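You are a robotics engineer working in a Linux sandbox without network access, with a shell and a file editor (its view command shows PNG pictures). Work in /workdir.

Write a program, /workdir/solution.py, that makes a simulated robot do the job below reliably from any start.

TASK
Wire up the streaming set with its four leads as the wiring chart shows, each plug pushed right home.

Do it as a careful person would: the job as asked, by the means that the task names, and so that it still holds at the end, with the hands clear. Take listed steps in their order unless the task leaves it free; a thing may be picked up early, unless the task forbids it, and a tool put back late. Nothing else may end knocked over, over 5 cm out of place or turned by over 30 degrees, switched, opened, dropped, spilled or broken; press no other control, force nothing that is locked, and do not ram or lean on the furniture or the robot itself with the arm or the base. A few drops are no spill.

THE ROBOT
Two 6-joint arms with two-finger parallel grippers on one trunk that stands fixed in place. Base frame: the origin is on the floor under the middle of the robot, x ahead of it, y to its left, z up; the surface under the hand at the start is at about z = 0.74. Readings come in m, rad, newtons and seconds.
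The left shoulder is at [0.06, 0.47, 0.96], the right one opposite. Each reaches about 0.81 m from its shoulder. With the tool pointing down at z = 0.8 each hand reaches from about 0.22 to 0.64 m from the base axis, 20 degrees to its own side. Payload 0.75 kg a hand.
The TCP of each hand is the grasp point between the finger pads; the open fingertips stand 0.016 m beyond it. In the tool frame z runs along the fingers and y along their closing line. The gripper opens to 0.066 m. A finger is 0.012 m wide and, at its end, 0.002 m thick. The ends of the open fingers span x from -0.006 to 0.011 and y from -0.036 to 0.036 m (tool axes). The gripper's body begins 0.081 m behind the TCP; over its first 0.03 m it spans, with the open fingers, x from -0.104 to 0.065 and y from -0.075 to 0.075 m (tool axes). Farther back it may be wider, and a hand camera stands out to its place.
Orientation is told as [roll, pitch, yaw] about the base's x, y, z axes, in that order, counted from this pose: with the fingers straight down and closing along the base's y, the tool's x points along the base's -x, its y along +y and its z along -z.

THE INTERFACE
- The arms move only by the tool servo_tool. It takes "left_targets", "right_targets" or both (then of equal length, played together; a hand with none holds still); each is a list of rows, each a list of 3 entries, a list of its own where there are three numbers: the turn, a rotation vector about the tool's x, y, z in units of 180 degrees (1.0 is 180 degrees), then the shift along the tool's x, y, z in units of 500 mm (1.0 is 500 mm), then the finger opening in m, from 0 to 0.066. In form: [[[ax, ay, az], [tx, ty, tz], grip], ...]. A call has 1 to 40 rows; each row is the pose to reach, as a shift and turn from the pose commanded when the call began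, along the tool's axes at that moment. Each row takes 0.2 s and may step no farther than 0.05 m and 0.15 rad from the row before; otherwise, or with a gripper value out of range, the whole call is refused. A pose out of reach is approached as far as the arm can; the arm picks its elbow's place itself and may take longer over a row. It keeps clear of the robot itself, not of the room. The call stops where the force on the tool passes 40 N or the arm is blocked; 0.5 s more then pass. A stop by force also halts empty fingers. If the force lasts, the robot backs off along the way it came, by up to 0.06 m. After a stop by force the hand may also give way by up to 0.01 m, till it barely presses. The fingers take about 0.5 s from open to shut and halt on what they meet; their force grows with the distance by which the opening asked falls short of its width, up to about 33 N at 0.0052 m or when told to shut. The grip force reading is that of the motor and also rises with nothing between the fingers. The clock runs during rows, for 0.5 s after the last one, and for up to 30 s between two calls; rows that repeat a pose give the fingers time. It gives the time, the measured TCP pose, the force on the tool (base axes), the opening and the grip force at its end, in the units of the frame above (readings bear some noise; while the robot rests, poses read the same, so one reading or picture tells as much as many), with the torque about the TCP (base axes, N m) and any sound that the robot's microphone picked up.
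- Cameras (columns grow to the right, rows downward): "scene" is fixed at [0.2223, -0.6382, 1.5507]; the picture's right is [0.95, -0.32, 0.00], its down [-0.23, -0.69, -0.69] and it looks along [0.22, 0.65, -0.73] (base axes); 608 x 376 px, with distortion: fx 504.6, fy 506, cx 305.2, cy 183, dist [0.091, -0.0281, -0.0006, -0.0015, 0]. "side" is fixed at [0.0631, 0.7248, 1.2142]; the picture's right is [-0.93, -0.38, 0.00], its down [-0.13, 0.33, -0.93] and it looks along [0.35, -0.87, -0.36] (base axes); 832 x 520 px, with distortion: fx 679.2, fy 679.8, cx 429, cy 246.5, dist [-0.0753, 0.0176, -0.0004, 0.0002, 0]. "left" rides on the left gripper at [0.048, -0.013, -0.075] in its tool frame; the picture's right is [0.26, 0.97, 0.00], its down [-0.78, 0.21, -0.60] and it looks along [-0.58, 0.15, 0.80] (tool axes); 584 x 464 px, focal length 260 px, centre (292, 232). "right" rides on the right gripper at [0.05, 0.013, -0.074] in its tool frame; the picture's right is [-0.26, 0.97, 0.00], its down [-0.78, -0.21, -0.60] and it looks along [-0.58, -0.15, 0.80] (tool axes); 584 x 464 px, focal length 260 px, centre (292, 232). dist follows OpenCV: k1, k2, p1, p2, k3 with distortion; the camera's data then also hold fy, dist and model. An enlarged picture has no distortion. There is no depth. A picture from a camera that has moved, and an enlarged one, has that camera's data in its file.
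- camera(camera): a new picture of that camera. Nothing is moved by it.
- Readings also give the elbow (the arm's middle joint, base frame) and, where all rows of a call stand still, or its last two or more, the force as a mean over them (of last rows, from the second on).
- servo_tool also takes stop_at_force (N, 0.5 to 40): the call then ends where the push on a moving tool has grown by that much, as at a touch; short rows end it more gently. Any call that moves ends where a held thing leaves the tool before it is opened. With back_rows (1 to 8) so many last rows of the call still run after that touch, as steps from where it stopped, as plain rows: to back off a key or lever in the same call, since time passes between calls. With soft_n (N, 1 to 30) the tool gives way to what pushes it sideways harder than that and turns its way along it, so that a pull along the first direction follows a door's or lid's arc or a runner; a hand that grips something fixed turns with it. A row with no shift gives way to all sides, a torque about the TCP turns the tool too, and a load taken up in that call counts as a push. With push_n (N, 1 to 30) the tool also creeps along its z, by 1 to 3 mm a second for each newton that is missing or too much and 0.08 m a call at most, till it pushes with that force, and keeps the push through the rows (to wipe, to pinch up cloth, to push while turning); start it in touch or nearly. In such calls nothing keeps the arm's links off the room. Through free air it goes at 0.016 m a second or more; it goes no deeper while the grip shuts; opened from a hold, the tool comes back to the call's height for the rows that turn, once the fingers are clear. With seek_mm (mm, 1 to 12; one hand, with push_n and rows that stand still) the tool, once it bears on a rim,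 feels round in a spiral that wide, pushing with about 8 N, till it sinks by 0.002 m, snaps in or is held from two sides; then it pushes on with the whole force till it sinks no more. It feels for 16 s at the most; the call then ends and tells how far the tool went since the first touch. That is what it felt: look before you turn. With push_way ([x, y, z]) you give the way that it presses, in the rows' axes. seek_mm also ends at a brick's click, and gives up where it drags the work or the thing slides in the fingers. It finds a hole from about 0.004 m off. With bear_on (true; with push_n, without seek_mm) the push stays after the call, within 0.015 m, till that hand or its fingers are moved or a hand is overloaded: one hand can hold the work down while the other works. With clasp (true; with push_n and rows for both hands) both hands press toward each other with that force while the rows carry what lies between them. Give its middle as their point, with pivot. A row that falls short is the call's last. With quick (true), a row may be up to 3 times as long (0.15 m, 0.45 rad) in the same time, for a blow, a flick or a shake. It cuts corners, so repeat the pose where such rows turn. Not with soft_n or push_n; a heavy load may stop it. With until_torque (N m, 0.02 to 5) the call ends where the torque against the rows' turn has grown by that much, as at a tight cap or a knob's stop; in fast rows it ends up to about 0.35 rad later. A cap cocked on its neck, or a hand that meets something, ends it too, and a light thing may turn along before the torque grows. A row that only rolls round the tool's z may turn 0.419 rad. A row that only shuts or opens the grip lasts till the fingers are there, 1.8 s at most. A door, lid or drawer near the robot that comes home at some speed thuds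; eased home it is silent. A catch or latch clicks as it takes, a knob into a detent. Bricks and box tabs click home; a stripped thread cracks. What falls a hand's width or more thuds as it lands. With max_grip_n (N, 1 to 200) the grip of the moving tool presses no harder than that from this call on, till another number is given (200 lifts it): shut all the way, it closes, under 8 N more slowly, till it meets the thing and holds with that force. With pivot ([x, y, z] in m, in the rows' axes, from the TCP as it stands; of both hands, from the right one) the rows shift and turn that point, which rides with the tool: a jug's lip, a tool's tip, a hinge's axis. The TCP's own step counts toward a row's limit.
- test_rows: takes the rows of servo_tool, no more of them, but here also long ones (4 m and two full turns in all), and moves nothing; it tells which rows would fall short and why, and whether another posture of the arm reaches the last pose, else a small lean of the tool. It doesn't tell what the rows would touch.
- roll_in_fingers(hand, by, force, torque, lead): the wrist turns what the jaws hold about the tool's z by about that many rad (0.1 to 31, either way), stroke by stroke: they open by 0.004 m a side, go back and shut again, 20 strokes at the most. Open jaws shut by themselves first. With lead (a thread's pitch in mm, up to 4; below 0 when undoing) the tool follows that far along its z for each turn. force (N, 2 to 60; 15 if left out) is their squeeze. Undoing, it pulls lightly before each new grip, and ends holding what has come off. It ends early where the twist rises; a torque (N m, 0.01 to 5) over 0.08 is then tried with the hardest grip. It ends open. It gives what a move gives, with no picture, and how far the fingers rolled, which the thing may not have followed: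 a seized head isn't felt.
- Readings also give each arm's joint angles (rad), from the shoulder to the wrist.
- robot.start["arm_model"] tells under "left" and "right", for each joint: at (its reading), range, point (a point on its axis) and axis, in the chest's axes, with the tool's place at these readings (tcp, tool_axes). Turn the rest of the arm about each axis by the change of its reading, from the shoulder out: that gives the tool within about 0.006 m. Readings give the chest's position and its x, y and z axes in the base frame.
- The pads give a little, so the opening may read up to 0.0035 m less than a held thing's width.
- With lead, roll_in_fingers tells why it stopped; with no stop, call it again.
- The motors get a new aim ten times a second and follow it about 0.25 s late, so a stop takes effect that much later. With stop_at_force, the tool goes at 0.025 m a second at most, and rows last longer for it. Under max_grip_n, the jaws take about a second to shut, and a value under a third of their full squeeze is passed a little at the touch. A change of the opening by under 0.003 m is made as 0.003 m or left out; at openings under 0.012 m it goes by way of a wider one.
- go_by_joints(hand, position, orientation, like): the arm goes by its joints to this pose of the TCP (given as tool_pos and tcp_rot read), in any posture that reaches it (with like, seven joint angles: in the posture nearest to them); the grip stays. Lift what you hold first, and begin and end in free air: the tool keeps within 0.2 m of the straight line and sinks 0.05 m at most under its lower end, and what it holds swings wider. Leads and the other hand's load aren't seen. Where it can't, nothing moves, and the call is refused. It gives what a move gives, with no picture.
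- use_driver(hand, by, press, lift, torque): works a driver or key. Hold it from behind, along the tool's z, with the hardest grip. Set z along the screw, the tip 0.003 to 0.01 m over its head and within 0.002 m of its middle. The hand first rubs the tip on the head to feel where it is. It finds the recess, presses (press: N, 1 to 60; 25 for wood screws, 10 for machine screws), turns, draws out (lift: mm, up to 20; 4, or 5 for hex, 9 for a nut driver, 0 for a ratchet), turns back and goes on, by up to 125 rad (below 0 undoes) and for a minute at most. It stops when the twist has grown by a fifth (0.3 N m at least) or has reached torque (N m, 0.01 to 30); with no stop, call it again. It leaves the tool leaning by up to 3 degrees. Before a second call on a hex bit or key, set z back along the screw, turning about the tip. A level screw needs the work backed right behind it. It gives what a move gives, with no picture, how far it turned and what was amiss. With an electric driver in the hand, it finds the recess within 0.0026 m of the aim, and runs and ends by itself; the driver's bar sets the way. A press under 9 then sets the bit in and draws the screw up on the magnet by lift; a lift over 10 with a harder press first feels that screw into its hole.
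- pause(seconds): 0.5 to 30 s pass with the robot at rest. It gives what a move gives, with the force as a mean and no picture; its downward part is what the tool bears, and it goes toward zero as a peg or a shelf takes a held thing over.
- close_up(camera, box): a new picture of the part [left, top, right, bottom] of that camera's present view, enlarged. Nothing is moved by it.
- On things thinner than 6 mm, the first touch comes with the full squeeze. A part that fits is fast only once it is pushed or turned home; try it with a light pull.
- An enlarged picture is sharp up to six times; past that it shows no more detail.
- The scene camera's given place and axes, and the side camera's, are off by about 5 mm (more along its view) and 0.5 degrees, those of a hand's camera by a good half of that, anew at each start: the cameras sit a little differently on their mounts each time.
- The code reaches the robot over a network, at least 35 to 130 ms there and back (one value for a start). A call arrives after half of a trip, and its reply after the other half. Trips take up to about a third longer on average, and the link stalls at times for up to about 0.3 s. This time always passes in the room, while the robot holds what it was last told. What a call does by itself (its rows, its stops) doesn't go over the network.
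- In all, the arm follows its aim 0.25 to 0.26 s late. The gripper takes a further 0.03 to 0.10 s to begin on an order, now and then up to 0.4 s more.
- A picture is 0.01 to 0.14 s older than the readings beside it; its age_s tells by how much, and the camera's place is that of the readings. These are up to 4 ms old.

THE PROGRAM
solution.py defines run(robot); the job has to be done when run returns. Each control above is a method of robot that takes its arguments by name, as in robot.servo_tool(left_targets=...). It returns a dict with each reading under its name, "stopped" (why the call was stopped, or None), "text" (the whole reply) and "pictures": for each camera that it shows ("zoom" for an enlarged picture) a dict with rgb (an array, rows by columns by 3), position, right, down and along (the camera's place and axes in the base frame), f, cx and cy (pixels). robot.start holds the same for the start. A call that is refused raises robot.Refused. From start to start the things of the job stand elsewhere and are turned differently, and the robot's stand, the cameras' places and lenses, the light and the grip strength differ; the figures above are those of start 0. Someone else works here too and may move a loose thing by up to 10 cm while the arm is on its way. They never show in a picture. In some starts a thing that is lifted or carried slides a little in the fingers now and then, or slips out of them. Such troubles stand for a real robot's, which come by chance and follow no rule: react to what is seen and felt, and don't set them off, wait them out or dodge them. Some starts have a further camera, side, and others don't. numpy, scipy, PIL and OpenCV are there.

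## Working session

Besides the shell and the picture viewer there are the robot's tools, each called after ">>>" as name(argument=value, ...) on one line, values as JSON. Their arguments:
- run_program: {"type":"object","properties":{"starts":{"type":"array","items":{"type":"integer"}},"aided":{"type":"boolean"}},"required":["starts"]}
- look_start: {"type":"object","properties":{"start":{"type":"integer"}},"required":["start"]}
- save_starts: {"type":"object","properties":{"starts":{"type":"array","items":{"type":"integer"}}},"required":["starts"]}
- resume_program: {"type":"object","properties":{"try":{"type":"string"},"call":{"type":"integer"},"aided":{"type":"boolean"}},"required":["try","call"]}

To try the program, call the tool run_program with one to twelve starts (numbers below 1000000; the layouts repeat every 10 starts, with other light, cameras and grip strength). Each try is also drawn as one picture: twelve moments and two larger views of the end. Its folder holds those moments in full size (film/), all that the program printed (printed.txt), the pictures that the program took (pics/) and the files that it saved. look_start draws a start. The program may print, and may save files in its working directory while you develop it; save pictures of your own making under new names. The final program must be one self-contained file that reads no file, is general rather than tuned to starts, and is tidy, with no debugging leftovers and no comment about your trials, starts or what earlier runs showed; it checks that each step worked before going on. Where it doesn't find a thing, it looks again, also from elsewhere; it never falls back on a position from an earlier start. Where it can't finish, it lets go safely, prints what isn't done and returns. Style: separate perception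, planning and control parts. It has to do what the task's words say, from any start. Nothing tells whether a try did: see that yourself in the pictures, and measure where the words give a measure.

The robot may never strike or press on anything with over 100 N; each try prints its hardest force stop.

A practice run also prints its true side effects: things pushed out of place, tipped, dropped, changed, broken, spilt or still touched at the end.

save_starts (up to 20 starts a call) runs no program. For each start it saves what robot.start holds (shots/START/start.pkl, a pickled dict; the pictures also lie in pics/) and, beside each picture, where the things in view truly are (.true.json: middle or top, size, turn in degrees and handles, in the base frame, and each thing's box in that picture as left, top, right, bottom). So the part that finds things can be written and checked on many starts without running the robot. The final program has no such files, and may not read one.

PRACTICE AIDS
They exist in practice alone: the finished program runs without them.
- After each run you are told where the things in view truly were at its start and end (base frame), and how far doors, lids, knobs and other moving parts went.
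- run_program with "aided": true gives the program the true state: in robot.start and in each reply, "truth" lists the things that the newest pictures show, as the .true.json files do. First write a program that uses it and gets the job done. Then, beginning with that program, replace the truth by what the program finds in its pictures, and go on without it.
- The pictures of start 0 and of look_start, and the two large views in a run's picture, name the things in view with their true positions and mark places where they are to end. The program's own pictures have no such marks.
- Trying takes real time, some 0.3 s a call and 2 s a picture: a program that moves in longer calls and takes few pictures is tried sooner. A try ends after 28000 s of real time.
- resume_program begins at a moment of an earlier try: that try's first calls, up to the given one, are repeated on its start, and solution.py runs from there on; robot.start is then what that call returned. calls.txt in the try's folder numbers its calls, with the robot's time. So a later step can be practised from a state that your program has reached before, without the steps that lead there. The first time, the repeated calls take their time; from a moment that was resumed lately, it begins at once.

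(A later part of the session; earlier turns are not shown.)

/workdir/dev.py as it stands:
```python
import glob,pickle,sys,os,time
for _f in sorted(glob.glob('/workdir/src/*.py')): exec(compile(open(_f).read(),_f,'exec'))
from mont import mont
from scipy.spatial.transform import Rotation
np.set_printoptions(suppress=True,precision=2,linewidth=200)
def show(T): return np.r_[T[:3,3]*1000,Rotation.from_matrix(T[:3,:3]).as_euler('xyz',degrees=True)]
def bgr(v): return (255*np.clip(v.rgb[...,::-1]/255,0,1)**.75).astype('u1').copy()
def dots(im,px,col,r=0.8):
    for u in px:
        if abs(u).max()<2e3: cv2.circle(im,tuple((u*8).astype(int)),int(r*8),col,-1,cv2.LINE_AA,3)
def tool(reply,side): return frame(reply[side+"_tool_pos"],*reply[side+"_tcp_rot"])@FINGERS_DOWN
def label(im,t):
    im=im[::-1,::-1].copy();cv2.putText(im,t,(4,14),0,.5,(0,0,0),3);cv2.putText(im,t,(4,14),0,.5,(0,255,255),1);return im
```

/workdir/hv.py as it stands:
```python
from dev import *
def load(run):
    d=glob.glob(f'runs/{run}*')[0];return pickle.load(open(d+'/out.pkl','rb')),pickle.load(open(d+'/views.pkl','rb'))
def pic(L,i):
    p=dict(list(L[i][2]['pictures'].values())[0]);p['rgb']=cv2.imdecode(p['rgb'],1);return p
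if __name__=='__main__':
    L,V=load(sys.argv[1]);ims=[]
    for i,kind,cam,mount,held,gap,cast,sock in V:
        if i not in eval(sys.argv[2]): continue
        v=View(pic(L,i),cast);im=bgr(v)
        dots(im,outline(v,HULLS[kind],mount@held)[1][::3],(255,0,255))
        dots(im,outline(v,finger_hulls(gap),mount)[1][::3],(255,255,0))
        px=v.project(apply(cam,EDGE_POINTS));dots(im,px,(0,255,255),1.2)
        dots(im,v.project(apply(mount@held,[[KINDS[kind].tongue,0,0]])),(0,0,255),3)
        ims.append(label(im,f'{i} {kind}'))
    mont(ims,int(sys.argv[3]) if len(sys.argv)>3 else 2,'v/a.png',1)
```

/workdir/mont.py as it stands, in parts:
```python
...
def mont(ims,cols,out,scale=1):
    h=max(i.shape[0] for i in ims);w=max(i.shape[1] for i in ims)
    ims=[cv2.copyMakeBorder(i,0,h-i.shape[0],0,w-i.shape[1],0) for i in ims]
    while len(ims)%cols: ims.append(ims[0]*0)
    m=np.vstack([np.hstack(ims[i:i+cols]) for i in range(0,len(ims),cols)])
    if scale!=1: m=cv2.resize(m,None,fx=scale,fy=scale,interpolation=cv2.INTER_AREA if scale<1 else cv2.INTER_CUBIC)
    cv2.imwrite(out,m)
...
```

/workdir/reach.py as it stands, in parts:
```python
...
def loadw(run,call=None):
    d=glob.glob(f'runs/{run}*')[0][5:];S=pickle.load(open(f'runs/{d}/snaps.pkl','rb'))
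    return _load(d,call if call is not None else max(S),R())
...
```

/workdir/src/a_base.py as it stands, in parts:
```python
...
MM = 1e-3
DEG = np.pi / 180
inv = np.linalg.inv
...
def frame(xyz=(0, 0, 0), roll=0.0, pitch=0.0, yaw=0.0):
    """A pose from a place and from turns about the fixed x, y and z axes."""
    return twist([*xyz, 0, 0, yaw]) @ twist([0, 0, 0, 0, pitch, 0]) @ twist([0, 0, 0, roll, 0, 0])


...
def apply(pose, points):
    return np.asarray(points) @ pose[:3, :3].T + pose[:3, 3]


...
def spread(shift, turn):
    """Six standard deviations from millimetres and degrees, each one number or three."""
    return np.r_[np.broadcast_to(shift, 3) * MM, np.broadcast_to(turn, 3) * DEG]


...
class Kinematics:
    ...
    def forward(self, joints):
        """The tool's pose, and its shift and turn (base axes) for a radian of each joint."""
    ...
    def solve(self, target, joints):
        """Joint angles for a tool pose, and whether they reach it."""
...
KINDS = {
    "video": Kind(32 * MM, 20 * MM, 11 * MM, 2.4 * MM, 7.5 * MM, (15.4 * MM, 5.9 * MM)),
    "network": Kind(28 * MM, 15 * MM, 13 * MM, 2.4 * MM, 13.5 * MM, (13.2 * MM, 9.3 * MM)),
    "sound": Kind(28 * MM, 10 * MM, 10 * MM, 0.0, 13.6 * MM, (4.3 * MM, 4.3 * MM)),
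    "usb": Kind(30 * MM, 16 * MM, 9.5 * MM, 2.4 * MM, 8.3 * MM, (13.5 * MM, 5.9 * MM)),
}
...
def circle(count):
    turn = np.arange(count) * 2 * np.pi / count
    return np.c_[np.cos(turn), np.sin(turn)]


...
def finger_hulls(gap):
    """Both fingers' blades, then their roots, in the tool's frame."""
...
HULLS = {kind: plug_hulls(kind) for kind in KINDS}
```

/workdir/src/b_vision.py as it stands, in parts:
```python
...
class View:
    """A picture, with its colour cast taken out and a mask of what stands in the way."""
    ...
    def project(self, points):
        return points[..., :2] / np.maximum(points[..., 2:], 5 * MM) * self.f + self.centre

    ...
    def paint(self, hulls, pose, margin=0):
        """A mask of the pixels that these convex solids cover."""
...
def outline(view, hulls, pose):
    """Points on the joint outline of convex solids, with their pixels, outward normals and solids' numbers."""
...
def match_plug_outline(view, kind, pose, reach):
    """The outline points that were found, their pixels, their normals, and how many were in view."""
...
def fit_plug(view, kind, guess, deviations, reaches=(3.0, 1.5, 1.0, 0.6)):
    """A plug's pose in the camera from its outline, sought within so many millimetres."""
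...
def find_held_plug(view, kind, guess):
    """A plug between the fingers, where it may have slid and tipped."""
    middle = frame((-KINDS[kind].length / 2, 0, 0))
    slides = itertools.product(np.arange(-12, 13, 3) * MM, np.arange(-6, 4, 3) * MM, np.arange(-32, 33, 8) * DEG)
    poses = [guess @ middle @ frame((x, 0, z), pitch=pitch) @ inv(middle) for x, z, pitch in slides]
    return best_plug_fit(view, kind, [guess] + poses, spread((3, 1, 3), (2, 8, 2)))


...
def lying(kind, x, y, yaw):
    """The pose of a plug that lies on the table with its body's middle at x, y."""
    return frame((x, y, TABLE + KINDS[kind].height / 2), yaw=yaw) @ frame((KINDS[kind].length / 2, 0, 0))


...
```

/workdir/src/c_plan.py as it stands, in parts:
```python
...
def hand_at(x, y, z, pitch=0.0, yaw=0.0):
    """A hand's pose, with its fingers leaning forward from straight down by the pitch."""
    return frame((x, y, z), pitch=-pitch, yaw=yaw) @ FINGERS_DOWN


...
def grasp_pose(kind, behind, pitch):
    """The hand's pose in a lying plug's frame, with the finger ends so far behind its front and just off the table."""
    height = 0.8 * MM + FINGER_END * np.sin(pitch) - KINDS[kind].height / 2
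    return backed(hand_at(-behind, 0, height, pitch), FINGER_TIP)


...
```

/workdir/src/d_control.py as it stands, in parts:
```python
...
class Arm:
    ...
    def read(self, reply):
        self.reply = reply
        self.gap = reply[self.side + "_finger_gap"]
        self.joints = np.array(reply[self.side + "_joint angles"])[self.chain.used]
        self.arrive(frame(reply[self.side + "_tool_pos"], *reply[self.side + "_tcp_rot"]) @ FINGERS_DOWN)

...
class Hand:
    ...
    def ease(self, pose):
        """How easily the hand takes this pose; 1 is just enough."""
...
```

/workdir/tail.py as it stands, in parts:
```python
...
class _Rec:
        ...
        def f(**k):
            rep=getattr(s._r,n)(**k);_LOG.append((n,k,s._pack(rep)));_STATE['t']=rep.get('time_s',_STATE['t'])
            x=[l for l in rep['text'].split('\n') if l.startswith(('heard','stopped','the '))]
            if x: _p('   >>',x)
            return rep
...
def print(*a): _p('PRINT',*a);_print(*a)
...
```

```bash
cd /workdir && sed -n '/^\[262 280s\] JOB/,/^\[289 /p' runs/018_start2/notes.txt | cut -c1-170 | grep -v -e loose; sed -n '/^\[205 /,/^\[230 /p' runs/018_start1/notes.txt | cut -c1-170 | grep -v -e loose
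```

```text
[262 280s] JOB (('MOVE', array([-86. ,  30. , -40.3,   0. ,   0. ,   0. ])), 'left', array([-21.3, -27. ]), 29, 'n(-98,26,-9|1.00)') cpu 0.1
[263 283s]   go left [-132.9   31.9   22.8   -0.4  -27.3   -8.5] err [-0.7  0.5 -3.2  0.6  0.  -0.5] F [-0.1, 0.4, 1.7] q [1.68, 0.66]
[264 283s]   locate True (1.0, 99) [-0.2 -0.3  0.3 -0.1  0.1  0. ]
[264 283s]   plugs n(-85,15,-30|0.94)
[264 283s] JOB (('MOVE', array([-61. ,  10. , -40.3,   0. ,   0. ,   0. ])), 'left', array([-21.3, -27. ]), 29, 'n(-85,15,-30|0.94)') cpu 0.1
[265 285s]   go left [-115.    32.1   22.8    0.1  -27.4  -29.6] err [ 4.1  1.3  0.6 -0.4 -0.4  0.7] F [0.1, -0.5, 2.7] q [1.74, 0.44]
[266 285s]   locate True (1.0, 134) [ 0.5  0.3 -0.1  0.   0.  -0.1]
[266 285s]   plugs n(-84,14,-29|1.00)
[268 287s]   go left [-99.3  22.5 -11.7  -0.  -27.  -29.1] err [-4.4  0.7  2.2  0.2 -0.2 -0.7] F [-3.3, 3.6, 1.8] q [1.67, 0.41]
[270 289s]   go left [-90.8  18.2 -29.6   0.  -27.  -29.1] err [ 1.5 -1.4 -0.2 -0.1  0.3  0.1] F [-3.9, 4.6, 2.0] q [1.59, 0.41]
[271 290s]   grip 0.0 0.0141 28.4 [-88.1  17.  -29.4  -0.1 -27.  -28.6]
[272 292s]   go left [-96.   21.4   0.4  -0.1 -27.  -28.6] err [-0.3  1.6 -2.3  0.1  0.1  0.2] F [4.7, -4.9, -4.0] q [1.64, 0.45]
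[273 294s]   go left [-80.3  10.   -9.2  -0.1 -26.7   0.1] err [ 0.8 -1.4  1.2 -0.3  0.   0.2] F [-3.7, 7.5, 1.2] q [1.36, 0.78]
[274 296s]   go left [-80.3  10.  -29.2  -0.1 -26.7   0.1] err [-1.2  0.3 -0.2  0.1  0.2  0.2] F [0.8, -0.8, 2.3] q [1.36, 0.75]
[276 298s]   grip 0.0261 0.026 0.1 [-80.3  10.5 -29.2   0.1 -26.8   0.2]
[277 300s]   go left [-102.5   10.3   14.7    0.1  -26.8    0.2] err [ 0.6  0.9 -2.3  0.2 -0.2 -0.3] F [3.4, -6.8, -2.5] q [1.43, 0.81]
[277 300s] JOB ('computer NET', 'right', array([-21.3, -27. ]), 29, 'n(-75,10,0|0.60)') cpu 0.0
[278 303s]   go left [-173.3  301.3  192.9    0.1   -0.    -0.3] err [-2.6 -0.4  5.5 -1.1 -0.4  0.1] F [3.3, -3.0, 0.3] q [2.04, 1.26]
[279 307s]   go right [-109.5   10.    23.9    0.   -27.     0. ] err [ -1.2  -2.5 -11.9  -1.5   0.4   0.9] F [-0.3, -0.7, 1.4] q [0.97, 1.07]
[280 307s]   locate True (1.0, 100) [-0.5 -0.6  0.1 -0.   0.  -0. ]
[280 307s]   plugs n(-70,7,-20|1.00) s(-42,-230,-28|0.96)
[282 309s]   go right [-85.1  12.7 -11.7   0.  -27.  -20. ] err [ 5.9 10.4 43.8  5.2 -0.3 -2.5] F [-4.7, -8.9, 1.3] q [0.39, 1.41]
[284 313s]   go right [-75.3   8.7 -29.6  -0.  -27.  -20.1] err [ 7.7 12.8 71.1  6.2 -0.4 -2.3] F [2.4, 4.4, 0.1] q [0.36, 1.41]
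[285 317s]   go right [-75.3   8.7 -29.6  -0.  -27.  -20.1] err [ 4.6 13.2 61.2  6.3 -0.7 -3.2] F [2.2, 3.8, -0.8] q [0.39, 1.39]
[286 320s]   go right [-75.3   8.7 -29.6  -0.  -27.  -20.1] err [ 7.4  9.  55.1  5.7 -0.3 -2.8] F [2.7, 6.8, -1.3] q [0.43, 1.37]
[287 322s]   go right [-86.4  21.1  60.9   5.7 -27.3 -22.9] err [-2.2 -0.9 -6.4 -0.6  0.1  0.2] F [5.2, 13.3, -1.8] q [0.5, 1.41]
[287 322s] PRINT Setback: the fingers did not get round the network plug
[288 324s]   go right [-130.   -85.7  160.     0.2    0.3   -1.3] err [ 0.5 -1.3  2.9  0.5 -0.3 -0.2] F [4.6, 7.1, 0.9] q [1.11, 1.44]
[289 324s]   locate True (0.93, 98) [-0.4  0.5  0.3  0.1 -0.   0. ]
[205 227s]   go right [-114.2   40.4    1.1    0.   -27.4   -7.9] err [-0.2  1.1 -0.7  0.1 -0.   0.2] F [3.3, 5.5, -3.5] q [1.64, 0.74]
[205 227s]  ENTER computer NET
[206 227s]   held 0.96 [-1.9 -0.3  1.1  0.4 -1.3 -1.3] in set [-94.4  38.  -10.2   0.5  -1.5  -9.2]
[207 231s]   go right [ -53.5 -136.1   11.1   -0.5  -25.8    1.6] err [-0.9  2.5  0.4 -0.1  0.3  0.3] F [-2.9, -1.4, 2.3] q [2.08, 0.34]
[208 231s]   locate True (0.89, 58) [-0.  -0.1 -0.3 -0.   0.   0. ]
[209 231s]   held 0.96 [ 0.1 -0.   0.  -0.1 -0.2  0. ] in set [ -34.3 -133.5    0.2   -0.1    0.2    0.2]
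[210 233s]   go right [ -44.5 -136.1   11.1   -0.4  -25.5    1.5] err [-0.9 -0.3 -0.5  0.4  0.1 -0.2] F [-4.1, -2.6, 1.5] q [2.06, 0.34]
[211 234s]   nudge [5.4 0.1 0.3] 0 tip [-6.3 -0.  -0.2] [ 0.6  0.2 -0.4] F [-5.4, -2.0, 1.0]
[212 234s]   held 0.97 [-0.1  0.1  0.  -0.1  0.2  0.3] in set [ -19.6 -136.2    0.5    0.4    0.3   -0.2]
[213 235s]   nudge [ 3.1  0.2 -0.2] 0 tip [-3.7 -0.5 -1. ] [ 0.5  0.4 -0.1] F [-3.9, -1.9, 1.1]
[214 236s]   nudge [3.7 0.2 0.5] 0 tip [ 0.5 -0.4  0.2] [ 0.5  0.5 -0.1] F [-4.8, -2.3, 0.7]
[215 238s]   nudge [0. 0. 0.] 7 tip [ 2.9 -0.8  1.7] [0.4 0.1 0.3] F [-7.3, -0.5, -0.8]
[216 238s]   held 0.96 [-0.2  0.1  0.1  0.   0.2  0.2] in set [ -10.6 -136.9    1.6    0.5    0.4    0.4]
[216 238s]  PUSH computer NET (7, 0.0)
[217 239s]   nudge [5.9 0.  0. ] 3 tip [ 7.5 -0.6  1.2] [0.6 0.3 0.8] F [-12.7, -2.6, -3.1]
[218 240s]   nudge [4.6 0.  0. ] 3 tip [ 8.7 -0.7  0.8] [0.5 0.7 0.7] F [-19.9, -5.7, -1.0]
[219 242s]   nudge [1.2 0.  0. ] 3 tip [ 9.6 -0.8  1.1] [0.4 0.8 0.6] F [-24.5, -6.7, -1.7]
[220 243s]   nudge [1. 0. 0.] 3 tip [10.2 -0.7  1. ] [0.5 0.8 0.7] F [-28.9, -7.5, -1.3]
[221 244s]   nudge [0.5 0.  0. ] 3 tip [10.6 -0.8  1.1] [0.5 0.9 0.8] F [-32.1, -7.9, -4.4]
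[222 245s]   nudge [2.5 0.  0. ] 0 tip [12.7 -0.9  1. ] [0.4 0.7 0.4] F [-30.1, -6.7, -1.3]
[223 247s]   nudge [2.5 0.  0. ] 0 tip [13.4 -1.1  1. ] [0.5 0.7 0.4] F [-36.3, -8.9, -1.2]
[224 248s]    >> ['heard: snap', 'stopped in row 3 (right hand): the force on the tool passed its limit at 40 N (the readings are from after the stop); the commanded pose
[224 248s]   nudge [2.5 0.  0. ] 0 tip [14.5  0.2  0.1] [0.7 1.  0.2] F [-2.5, -0.7, 3.0]
[226 250s]   grip 0.0259 0.0257 0.1 [ -18.1 -136.6   12.     0.1  -25.1    1.1]
[227 252s]   go right [ -30.8 -136.9   39.2    0.1  -25.1    1.1] err [-0.5 -1.  -0.2  0.1 -0.3 -0.3] F [3.6, 2.8, -3.9] q [2.01, 0.41]
[228 253s]   go right [ -55. -136.   55.    0.  -27.    0.] err [-0.3 -1.   0.3 -0.   0.   0.4] F [5.7, 3.7, -1.9] q [2.09, 0.42]
[229 253s]   locate True (0.99, 112) [ 0.2  0.  -0.2 -0.  -0.1 -0. ]
[230 253s]  STANDOFF computer NET -1.1 0.93 [ 1.1  0.1 -0.5  0.6  1.5  0.2]
```

```bash
cd /workdir && python - <<'EOF'
from reach import *
L=pickle.load(open('runs/018_start2/out.pkl','rb'))
for i in (279,282,284):
    r=L[i][2];print(i,r['right_joint angles'],r['right_tool_pos'],[l for l in r['text'].split('\n') if not l.startswith(('left','right','chest','time'))])
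w=loadw('018_start2',277);h=w.hands[1]
for T in [hand_at(-.1095,.010,.0239,27*DEG),hand_at(-.1095,.010,.042,27*DEG),lying('network',-.075,.01,0)@grasp_pose('network',.014,27*DEG)]:
    q,ok=h.calibration.solve(T,np.array([.8,.7,1.5,.5,.8,.8]));print(q,ok,h.ease(T),show(h.arm.chain.forward(q)[0])[:3])
print(h.calibration.values[6:12]/DEG)
# range of joint 2 ever reached
for run in glob.glob('runs/01[78]*'):
    L=pickle.load(open(run+'/out.pkl','rb'))
    print(run,[ (max(r[s+'_joint angles'][1] for _,_,r in L if s+'_joint angles' in r)) for s in ('left','right')], set(l[:90] for _,_,r in L for l in r.get('text','').split('\n') if not l.startswith(('left','right','chest','time','heard','picture','zoom','age')) and 'pic' not in l))
EOF
```

```text
279 [1.169, 0.963, 0.0, 0.969, -0.593, 1.07, 1.251] [0.3841, 0.044, 0.8066] []
282 [1.145, 1.222, 0.0, 0.401, -0.574, 1.403, 1.443] [0.416, 0.0564, 0.8235] []
284 [1.127, 1.225, 0.0, 0.368, -0.572, 1.405, 1.412] [0.4274, 0.0546, 0.8324] []
[ 1.2  0.9  1.  -0.6  1.1  1.3] True 2.7747965153577034 [385.1  46.4 818.6]
[ 1.2  0.9  1.  -0.6  1.1  1.2] True 2.745770428479134 [385.2  46.  836.8]
[ 1.1  1.1  0.9 -0.6  1.   1.2] True 1.8640057438249382 [412.3  47.  765. ]
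[-0.4  0.2 -0.1  4.9  0.4  5.4]
runs/018_start3 [0.96, 1.019] {'3.01 times; it has an f, cx and cy of its own', 'taken', '2.50 times; it has an f, cx and cy of its own', '2.49 times; it has an f, cx and cy of its own', '2.99 times; it has an f, cx and cy of its own', '2.51 times; it has an f, cx and cy of its own'}
runs/018_start2 [0.887, 1.225] {'3.01 times; it has an f, cx and cy of its own', 'taken', '2.50 times; it has an f, cx and cy of its own', '2.49 times; it has an f, cx and cy of its own', '2.99 times; it has an f, cx and cy of its own', '2.51 times; it has an f, cx and cy of its own'}
runs/017_start0 [1.145, 0.965] {'3.01 times; it has an f, cx and cy of its own', 'taken', '2.50 times; it has an f, cx and cy of its own', '2.49 times; it has an f, cx and cy of its own', '2.99 times; it has an f, cx and cy of its own', '2.51 times; it has an f, cx and cy of its own'}
runs/018_start4 [1.176, 0.822] {'3.01 times; it has an f, cx and cy of its own', 'taken', '2.50 times; it has an f, cx and cy of its own', '2.49 times; it has an f, cx and cy of its own', 'stopped in row 3 (right hand): the held thing left the tool; the commanded pose is now the', '2.99 times; it has an f, cx and cy of its own', '2.51 times; it has an f, cx and cy of its own'}
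runs/018_start1 [0.927, 0.948] {'3.01 times; it has an f, cx and cy of its own', 'taken', '2.50 times; it has an f, cx and cy of its own', 'stops so far: 1, the hardest at 40 N', '2.49 times; it has an f, cx and cy of its own', 'stopped in row 3 (right hand): the force on the tool passed its limit at 40 N (the reading', '2.99 times; it has an f, cx and cy of its own', '2.51 times; it has an f, cx and cy of its own'}
```

```bash
cd /workdir && cat > t8.py <<'EOF'
from hv import *
import re
num=r'-?\d+\.?\d*'
def dataset(runs):
    out=[]
    for d in sorted(sum([glob.glob(f'runs/{r}*') for r in runs],[])):
        L,V=load(d[5:]);V={v[0]:v for v in V};notes=open(d+'/notes.txt').read().split('\n');cur=None
        for l in notes:
            if 'ENTER' in l: cur=dict(run=d[5:],name=l.split('ENTER ')[1],views=[]);out.append(cur)
            if cur and '   held ' in l:
                i=int(l[1:].split()[0]);v=V[i]
                if not cur['views']:
                    a=[float(x) for x in re.findall(num,re.findall(r'\[([^\]]*)\]',l)[1])]
                    cur['prior']=v[4]@inv(frame(np.array(a[:3])*MM,*np.array(a[3:])*DEG))
                cur['views'].append((v,pic(L,i)))
                if len(cur['views'])==3: cur=None
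    return out
if __name__=='__main__':
    D=dataset(['017','018']);pickle.dump(D,open('held.pkl','wb'));print(len(D))
EOF
python t8.py; cat > t9.py <<'EOF'
from hv import *
D=pickle.load(open('held.pkl','rb'))
for d in D:
    d['V']=[]
    for v,p in d['views']:
        view=View(p,v[6]);view.hidden=view.paint(finger_hulls(v[5]),v[3],5);view.fingers=view.paint(finger_hulls(v[5]),v[3],0);d['V'].append(view)
def evaluate(name,f):
    res={}
    for d in D:
        held=d['prior'];row=[]
        for (v,p),view in zip(d['views'],d['V']):
            kind,mount=v[1],v[3];fit=f(view,kind,mount@held);held=inv(mount)@fit.pose
            tip=[KINDS[kind].tongue,0,0];a,b=apply(mount@d['prior'],tip),apply(fit.pose,tip)
            row.append((np.linalg.norm(b)-np.linalg.norm(a))*1e3)
        res.setdefault(kind,[]).append(row+[fit.share])
    print(name)
    for k,r in res.items():
        r=np.array(r);print(f'  {k:8s}',r[:,2].round(1),'mean',r[:,2].mean().round(2),'sd',r[:,2].std().round(2),'within',r[:,:3].std(1).mean().round(2),'share',r[:,3].min().round(2))
if __name__=='__main__':
    evaluate('now',find_held_plug)
    ims=[]
    for d in D[3:40:7]:
        v,p=d['views'][1];view=d['V'][1];im=bgr(view);pts,px,out,n=match_plug_outline(view,v[1],v[3]@v[4],6);dots(im,px,(255,0,255));ims.append(label(im,d['run']))
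    mont(ims,3,'v/a.png',.8)
EOF
python t9.py
```

```text
40
now
  usb      [-1.1 -0.9 -1.  -1.4 -2.8 -2.6 -1.3 -1.7 -2.1 -1.1] mean -1.6 sd 0.65 within 0.16 share 0.9
  sound    [-1.3 -1.3 -1.7 -0.4 -3.  -5.3 -2.3 -2.9 -2.5 -1.8 -0.7] mean -2.11 sd 1.3 within 0.34 share 0.83
  network  [-2.3 -0.9 -2.2 -2.3 -2.6 -3.1 -1.3 -1.  -2.3] mean -2.0 sd 0.72 within 0.16 share 0.93
  video    [-2.1 -2.3 -0.9 -1.1 -1.1 -2.2 -1.4 -0.7 -0.9 -1.5] mean -1.43 sd 0.56 within 0.13 share 0.89
```

View /workdir/v/a.png

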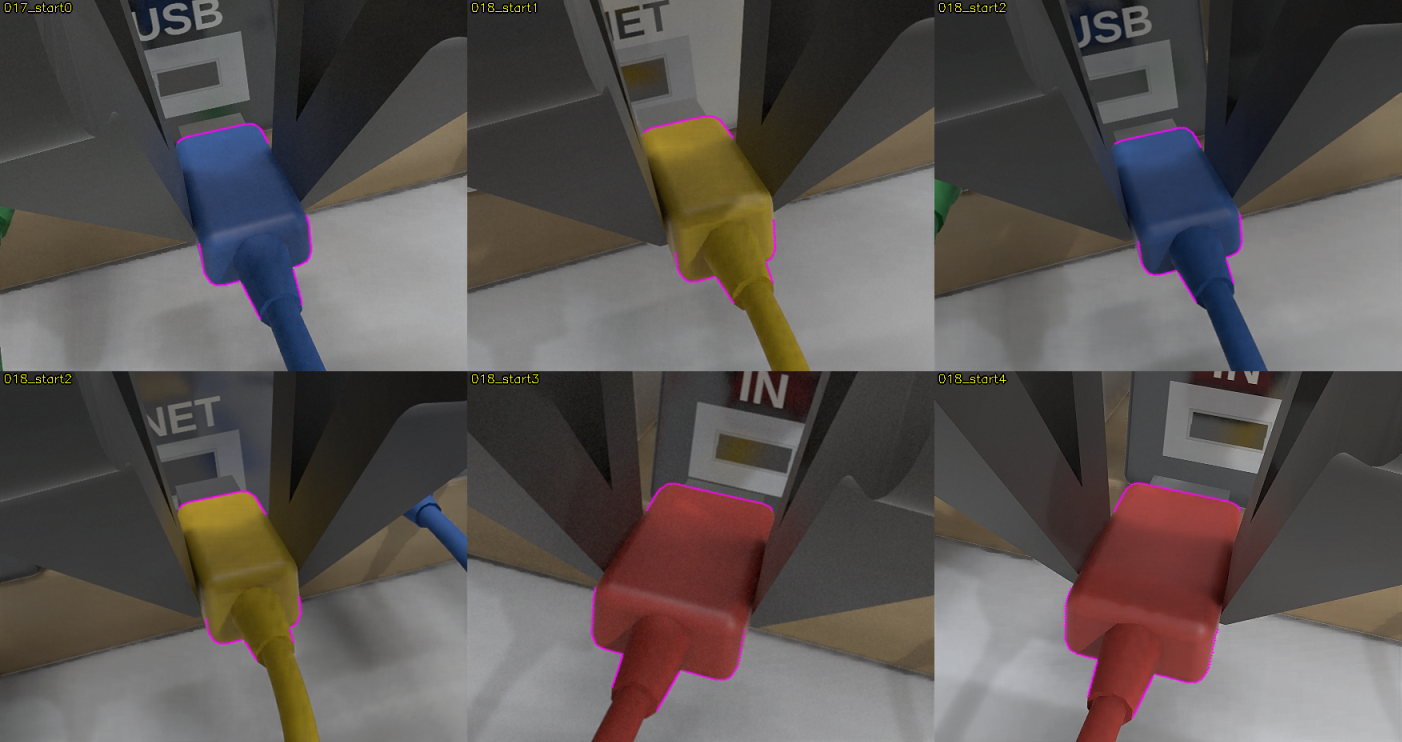

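```bash
cd /workdir && cat > t10.py <<'EOF'
from t9 import *
ims=[]
for d in [d for d in D if d['views'][0][0][1]=='sound'][2:8]:
    v,p=d['views'][1];view=d['V'][1];im=cv2.resize(bgr(view),None,fx=2,fy=2,interpolation=cv2.INTER_CUBIC);pts,px,out,n=match_plug_outline(view,v[1],v[3]@v[4],6)
    dots(im,px*2+.5,(255,0,255),1.2);dots(im,outline(view,HULLS[v[1]],v[3]@v[4])[1][::2]*2+.5,(0,255,255),1)
    c=(px.mean(0)*2).astype(int);im=im[max(c[1]-280,0):,max(c[0]-200,0):][:560,:400]
    ims.append(label(im,d['run']+d['name']))
mont(ims,3,'v/a.png',1)
EOF
python t10.py
```

```text
(no output)
```

View /workdir/v/a.png

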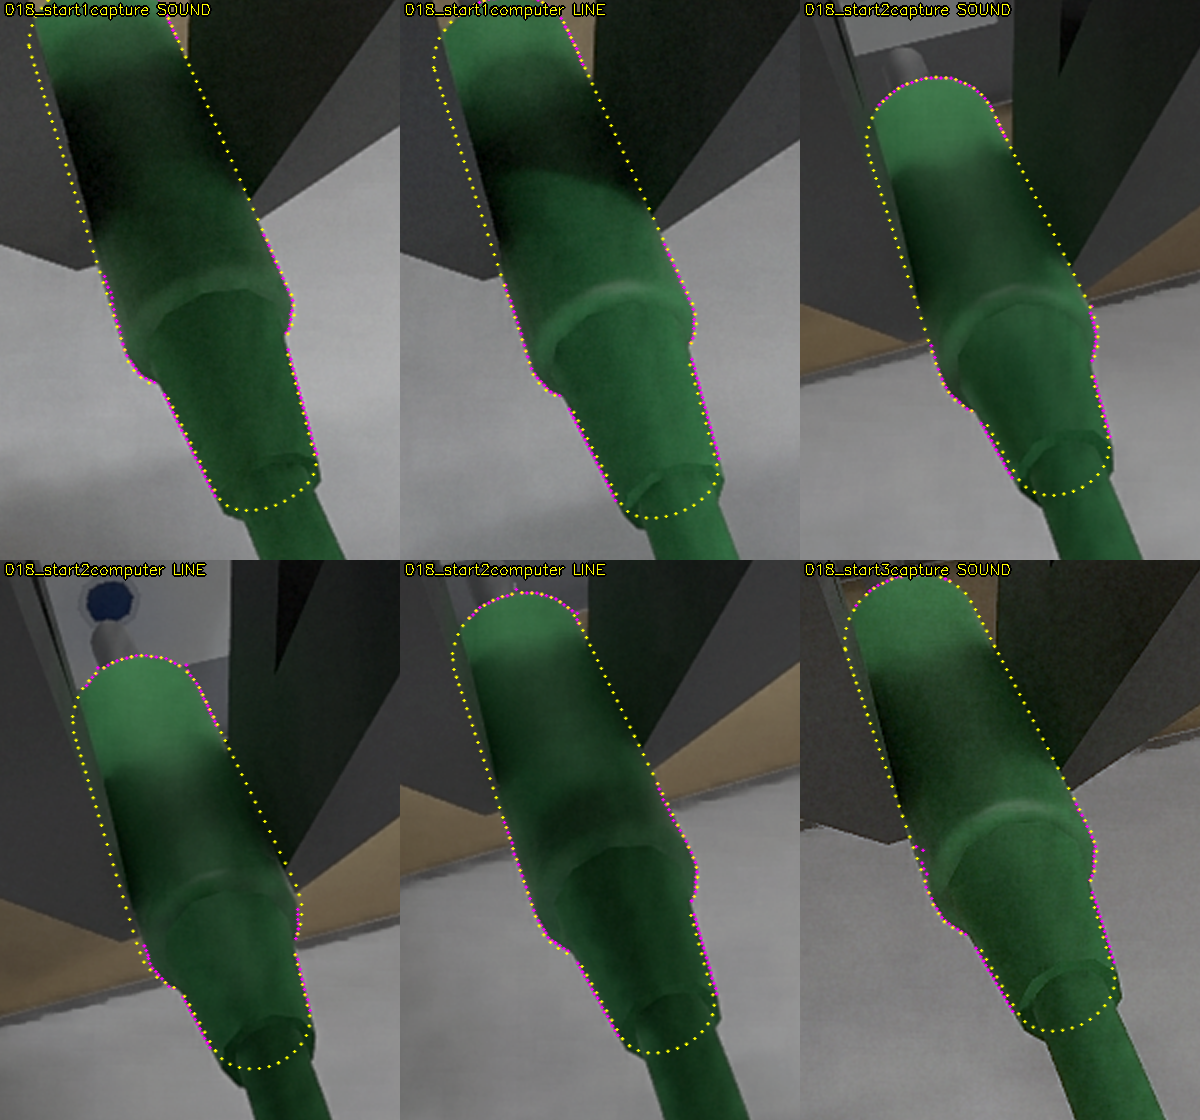

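```bash
cd /workdir && cat > t11.py <<'EOF'
from t9 import *
import t9,dev,hv
G=find_held_plug.__globals__
from scipy.optimize import least_squares
def rings(*st): return np.vstack([np.c_[np.full(24,x),r*circle(24)] for x,r in st])
# lateral offset of held plugs at the grip
for run in sorted({d['run'] for d in D}):
    print(run,[(d['views'][1][0][1][0],round(apply(d['views'][1][0][4],[-.014,0,0])[1]*1e3,2),round(float(np.degrees(d['views'][1][0][4][1,0])),1)) for d in D if d['run']==run])
S=[d for d in D if d['views'][0][0][1]=='sound']
def cost(L,bev,r0,r1,fr):
    G['HULLS']['sound']=(rings((0,(5-fr*.6)*MM),(-fr*.3*MM,(5-fr*.15)*MM),(-fr*MM,5*MM),(-(L-bev)*MM,5*MM),(-(L-bev*.3)*MM,(5-bev*.3)*MM),(-L*MM,(5-bev)*MM)),rings((-L*MM,r0*MM),(-(L+10)*MM,r1*MM)))
    e=[];dep=[]
    for d in S:
        for (v,p),view in list(zip(d['views'],d['V']))[1:]:
            pose=v[3]@v[4]
            for _ in range(2): pose=fit_plug(view,'sound',pose,spread((3,1,3),(2,8,2)),(1,.6)).pose
            pts,px,out,n=match_plug_outline(view,'sound',pose,5)
            r=((view.project(apply(pose,pts))-px)*out).sum(1);e.append(np.mean(np.log1p((r/.7)**2)))
        tip=[.0136,0,0];dep.append((np.linalg.norm(apply(pose,tip))-np.linalg.norm(apply(v[3]@d['prior'],tip)))*1e3)
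    return np.mean(e),np.array(dep)
x=np.array([28,0.01,3.9,2.7,0.01]);best,dep=cost(*x);print(x,best,dep.round(1))
for step in (1,1,.5,.5):
  for i,s in enumerate((.6,.5,.1,.1,.5)):
    for sg in (1,-1):
      while True:
        y=x.copy();y[i]+=sg*s*step
        if y[i]<0: break
        c,dep=cost(*y)
        if c<best-1e-3: best,x,bd=c,y,dep
        else: break
  print(x,round(best,3),bd.round(1))
EOF
time python t11.py
```

```text
017_start0 [('u', np.float64(0.05), 0.1), ('s', np.float64(0.11), 0.1), ('s', np.float64(0.05), -0.5), ('u', np.float64(0.07), -0.2), ('n', np.float64(0.03), 0.8), ('n', np.float64(-0.04), 0.2), ('v', np.float64(-0.14), -1.3), ('v', np.float64(0.03), 0.9)]
018_start1 [('u', np.float64(0.2), 0.3), ('s', np.float64(0.15), -0.4), ('n', np.float64(0.06), 1.5), ('s', np.float64(0.23), -0.1), ('u', np.float64(0.13), -0.7), ('n', np.float64(0.01), -1.3), ('v', np.float64(-0.03), -0.6), ('v', np.float64(0.28), -0.7)]
018_start2 [('s', np.float64(0.16), -0.2), ('u', np.float64(0.11), 1.2), ('u', np.float64(0.07), -0.1), ('s', np.float64(0.72), -0.8), ('n', np.float64(0.04), -1.1), ('v', np.float64(-0.08), 0.1), ('v', np.float64(-0.06), -0.0), ('s', np.float64(0.1), 0.5), ('n', np.float64(0.09), 1.2)]
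018_start3 [('s', np.float64(0.02), -0.0), ('u', np.float64(0.09), -0.3), ('v', np.float64(0.02), -0.0), ('s', np.float64(0.07), 0.2), ('u', np.float64(0.06), 1.0), ('n', np.float64(-0.02), -0.1), ('v', np.float64(0.02), 0.1)]
018_start4 [('u', np.float64(-0.06), -1.0), ('s', np.float64(-0.02), -0.3), ('s', np.float64(-0.02), -0.3), ('u', np.float64(0.05), 1.2), ('n', np.float64(-0.07), -0.1), ('n', np.float64(-0.11), 0.3), ('v', np.float64(-0.16), 0.1), ('v', np.float64(-0.12), 1.6)]
[28.    0.01  3.9   2.7   0.01] 0.8058126952693886 [-1.1 -1.1 -1.7 -0.4 -2.9 -5.7 -2.4 -2.3 -2.5 -1.8 -0.7]
[30.4   2.01  3.9   2.7   0.01] 0.176 [-0.1  0.8  0.4  1.2 -1.  -0.4 -1.2 -0.   0.1  0.2  1. ]
[29.2   2.01  3.9   2.7   0.01] 0.166 [-1.7 -0.6 -1.4 -0.7 -2.5 -1.7 -2.6 -1.5 -1.3 -1.3 -0.2]
[29.5   2.01  3.9   2.7   0.01] 0.161 [-1.3 -0.2 -0.9 -0.2 -2.1 -1.4 -2.3 -1.2 -1.  -0.9  0.1]
[29.5   2.01  3.9   2.7   0.01] 0.161 [-1.3 -0.2 -0.9 -0.2 -2.1 -1.4 -2.3 -1.2 -1.  -0.9  0.1]
real	0m10.456s
user	0m9.432s
sys	0m1.167s
```

```bash
cd /workdir && cat > t11.py <<'EOF'
from t9 import *
G=find_held_plug.__globals__
def rings(*st): return np.vstack([np.c_[np.full(24,x),r*circle(24)] for x,r in st])
def cost(kind,x):
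    S=[d for d in D if d['views'][0][0][1]==kind]
    if kind=='sound':
        L,bev,bx,r0,r1,fr=x
        G['HULLS']['sound']=(rings((0,(5-fr)*MM),(-fr*.3*MM,(5-fr*.3)*MM),(-fr*MM,5*MM),(-(L-bx)*MM,5*MM),(-(L-bx*.3)*MM,(5-bev*.3)*MM),(-L*MM,(5-bev)*MM)),rings((-L*MM,r0*MM),(-(L+10)*MM,r1*MM)))
    else:
        L,H,R,r0,r1=x;k=G['KINDS'][kind];G['KINDS'][kind]=k._replace(length=L*MM,height=H*MM,radius=R*MM)
        G['HULLS'][kind]=(G['plug_hulls'](kind)[0],rings((-L*MM,r0*MM),(-(L+10)*MM,r1*MM)))
    e=[];dep=[]
    for d in S:
        for (v,p),view in list(zip(d['views'],d['V']))[1:]:
            pose=v[3]@v[4]
            for _ in range(2): pose=fit_plug(view,kind,pose,spread((3,1,3),(2,8,2)),(1,.6)).pose
            pts,px,out,n=match_plug_outline(view,kind,pose,5)
            r=((view.project(apply(pose,pts))-px)*out).sum(1);e.append(np.mean(np.log1p((r/.7)**2)))
        tip=[KINDS[kind].tongue,0,0];dep.append((np.linalg.norm(apply(pose,tip))-np.linalg.norm(apply(v[3]@d['prior'],tip)))*1e3)
    return np.mean(e),np.array(dep)
for kind,x,st in (('sound',[29.5,2,2,3.9,2.7,.01],(.4,.4,.4,.08,.08,.4)),('usb',[30,9.5,2.4,3.9,2.7],(.4,.2,.2,.08,.08)),('video',[32,11,2.4,3.9,2.7],(.4,.2,.2,.08,.08)),('network',[28,13,2.4,3.9,2.7],(.4,.2,.2,.08,.08))):
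  x=np.array(x,float);best,bd=cost(kind,x);print(kind,x,round(best,3),bd.round(1))
  for step in (1,1,.5,.5):
    for i,s in enumerate(st):
      for sg in (1,-1):
        while True:
          y=x.copy();y[i]+=sg*s*step
          if y[i]<0: break
          c,dep=cost(kind,y)
          if c<best-1e-3: best,x,bd=c,y,dep
          else: break
  print('   ',x,round(best,3),bd.round(1))
EOF
time python t11.py
```

```text
sound [29.5   2.    2.    3.9   2.7   0.01] 0.161 [-1.3 -0.3 -0.9 -0.2 -2.1 -1.4 -2.3 -1.1 -1.  -0.9 -0.1]
    [29.5   2.    2.    3.9   2.7   0.01] 0.161 [-1.3 -0.3 -0.9 -0.2 -2.1 -1.4 -2.3 -1.1 -1.  -0.9 -0.1]
usb [30.   9.5  2.4  3.9  2.7] 0.593 [-1.1 -1.1 -1.  -1.4 -2.8 -2.5 -1.3 -1.7 -2.1 -1. ]
    [30.    9.1   2.4   4.06  2.78] 0.271 [-1.1 -0.9 -1.  -1.2 -2.8 -2.6 -1.3 -2.  -2.1 -1. ]
video [32.  11.   2.4  3.9  2.7] 0.464 [-2.  -2.3 -0.9 -1.1 -1.1 -2.2 -1.4 -0.7 -1.  -1.5]
    [32.   11.2   2.4   4.1   2.82] 0.197 [-2.  -2.1 -0.8 -0.9 -0.7 -1.9 -1.2 -0.4 -0.6 -1.1]
network [28.  13.   2.4  3.9  2.7] 0.487 [-2.3 -0.9 -2.2 -2.3 -2.6 -3.2 -1.4 -1.  -2.3]
    [27.6  12.9   2.6   4.14  2.7 ] 0.292 [-3.6 -2.3 -3.6 -3.5 -4.  -4.4 -2.7 -2.3 -3.5]
real	0m37.337s
user	0m36.470s
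sys	0m0.916s
```

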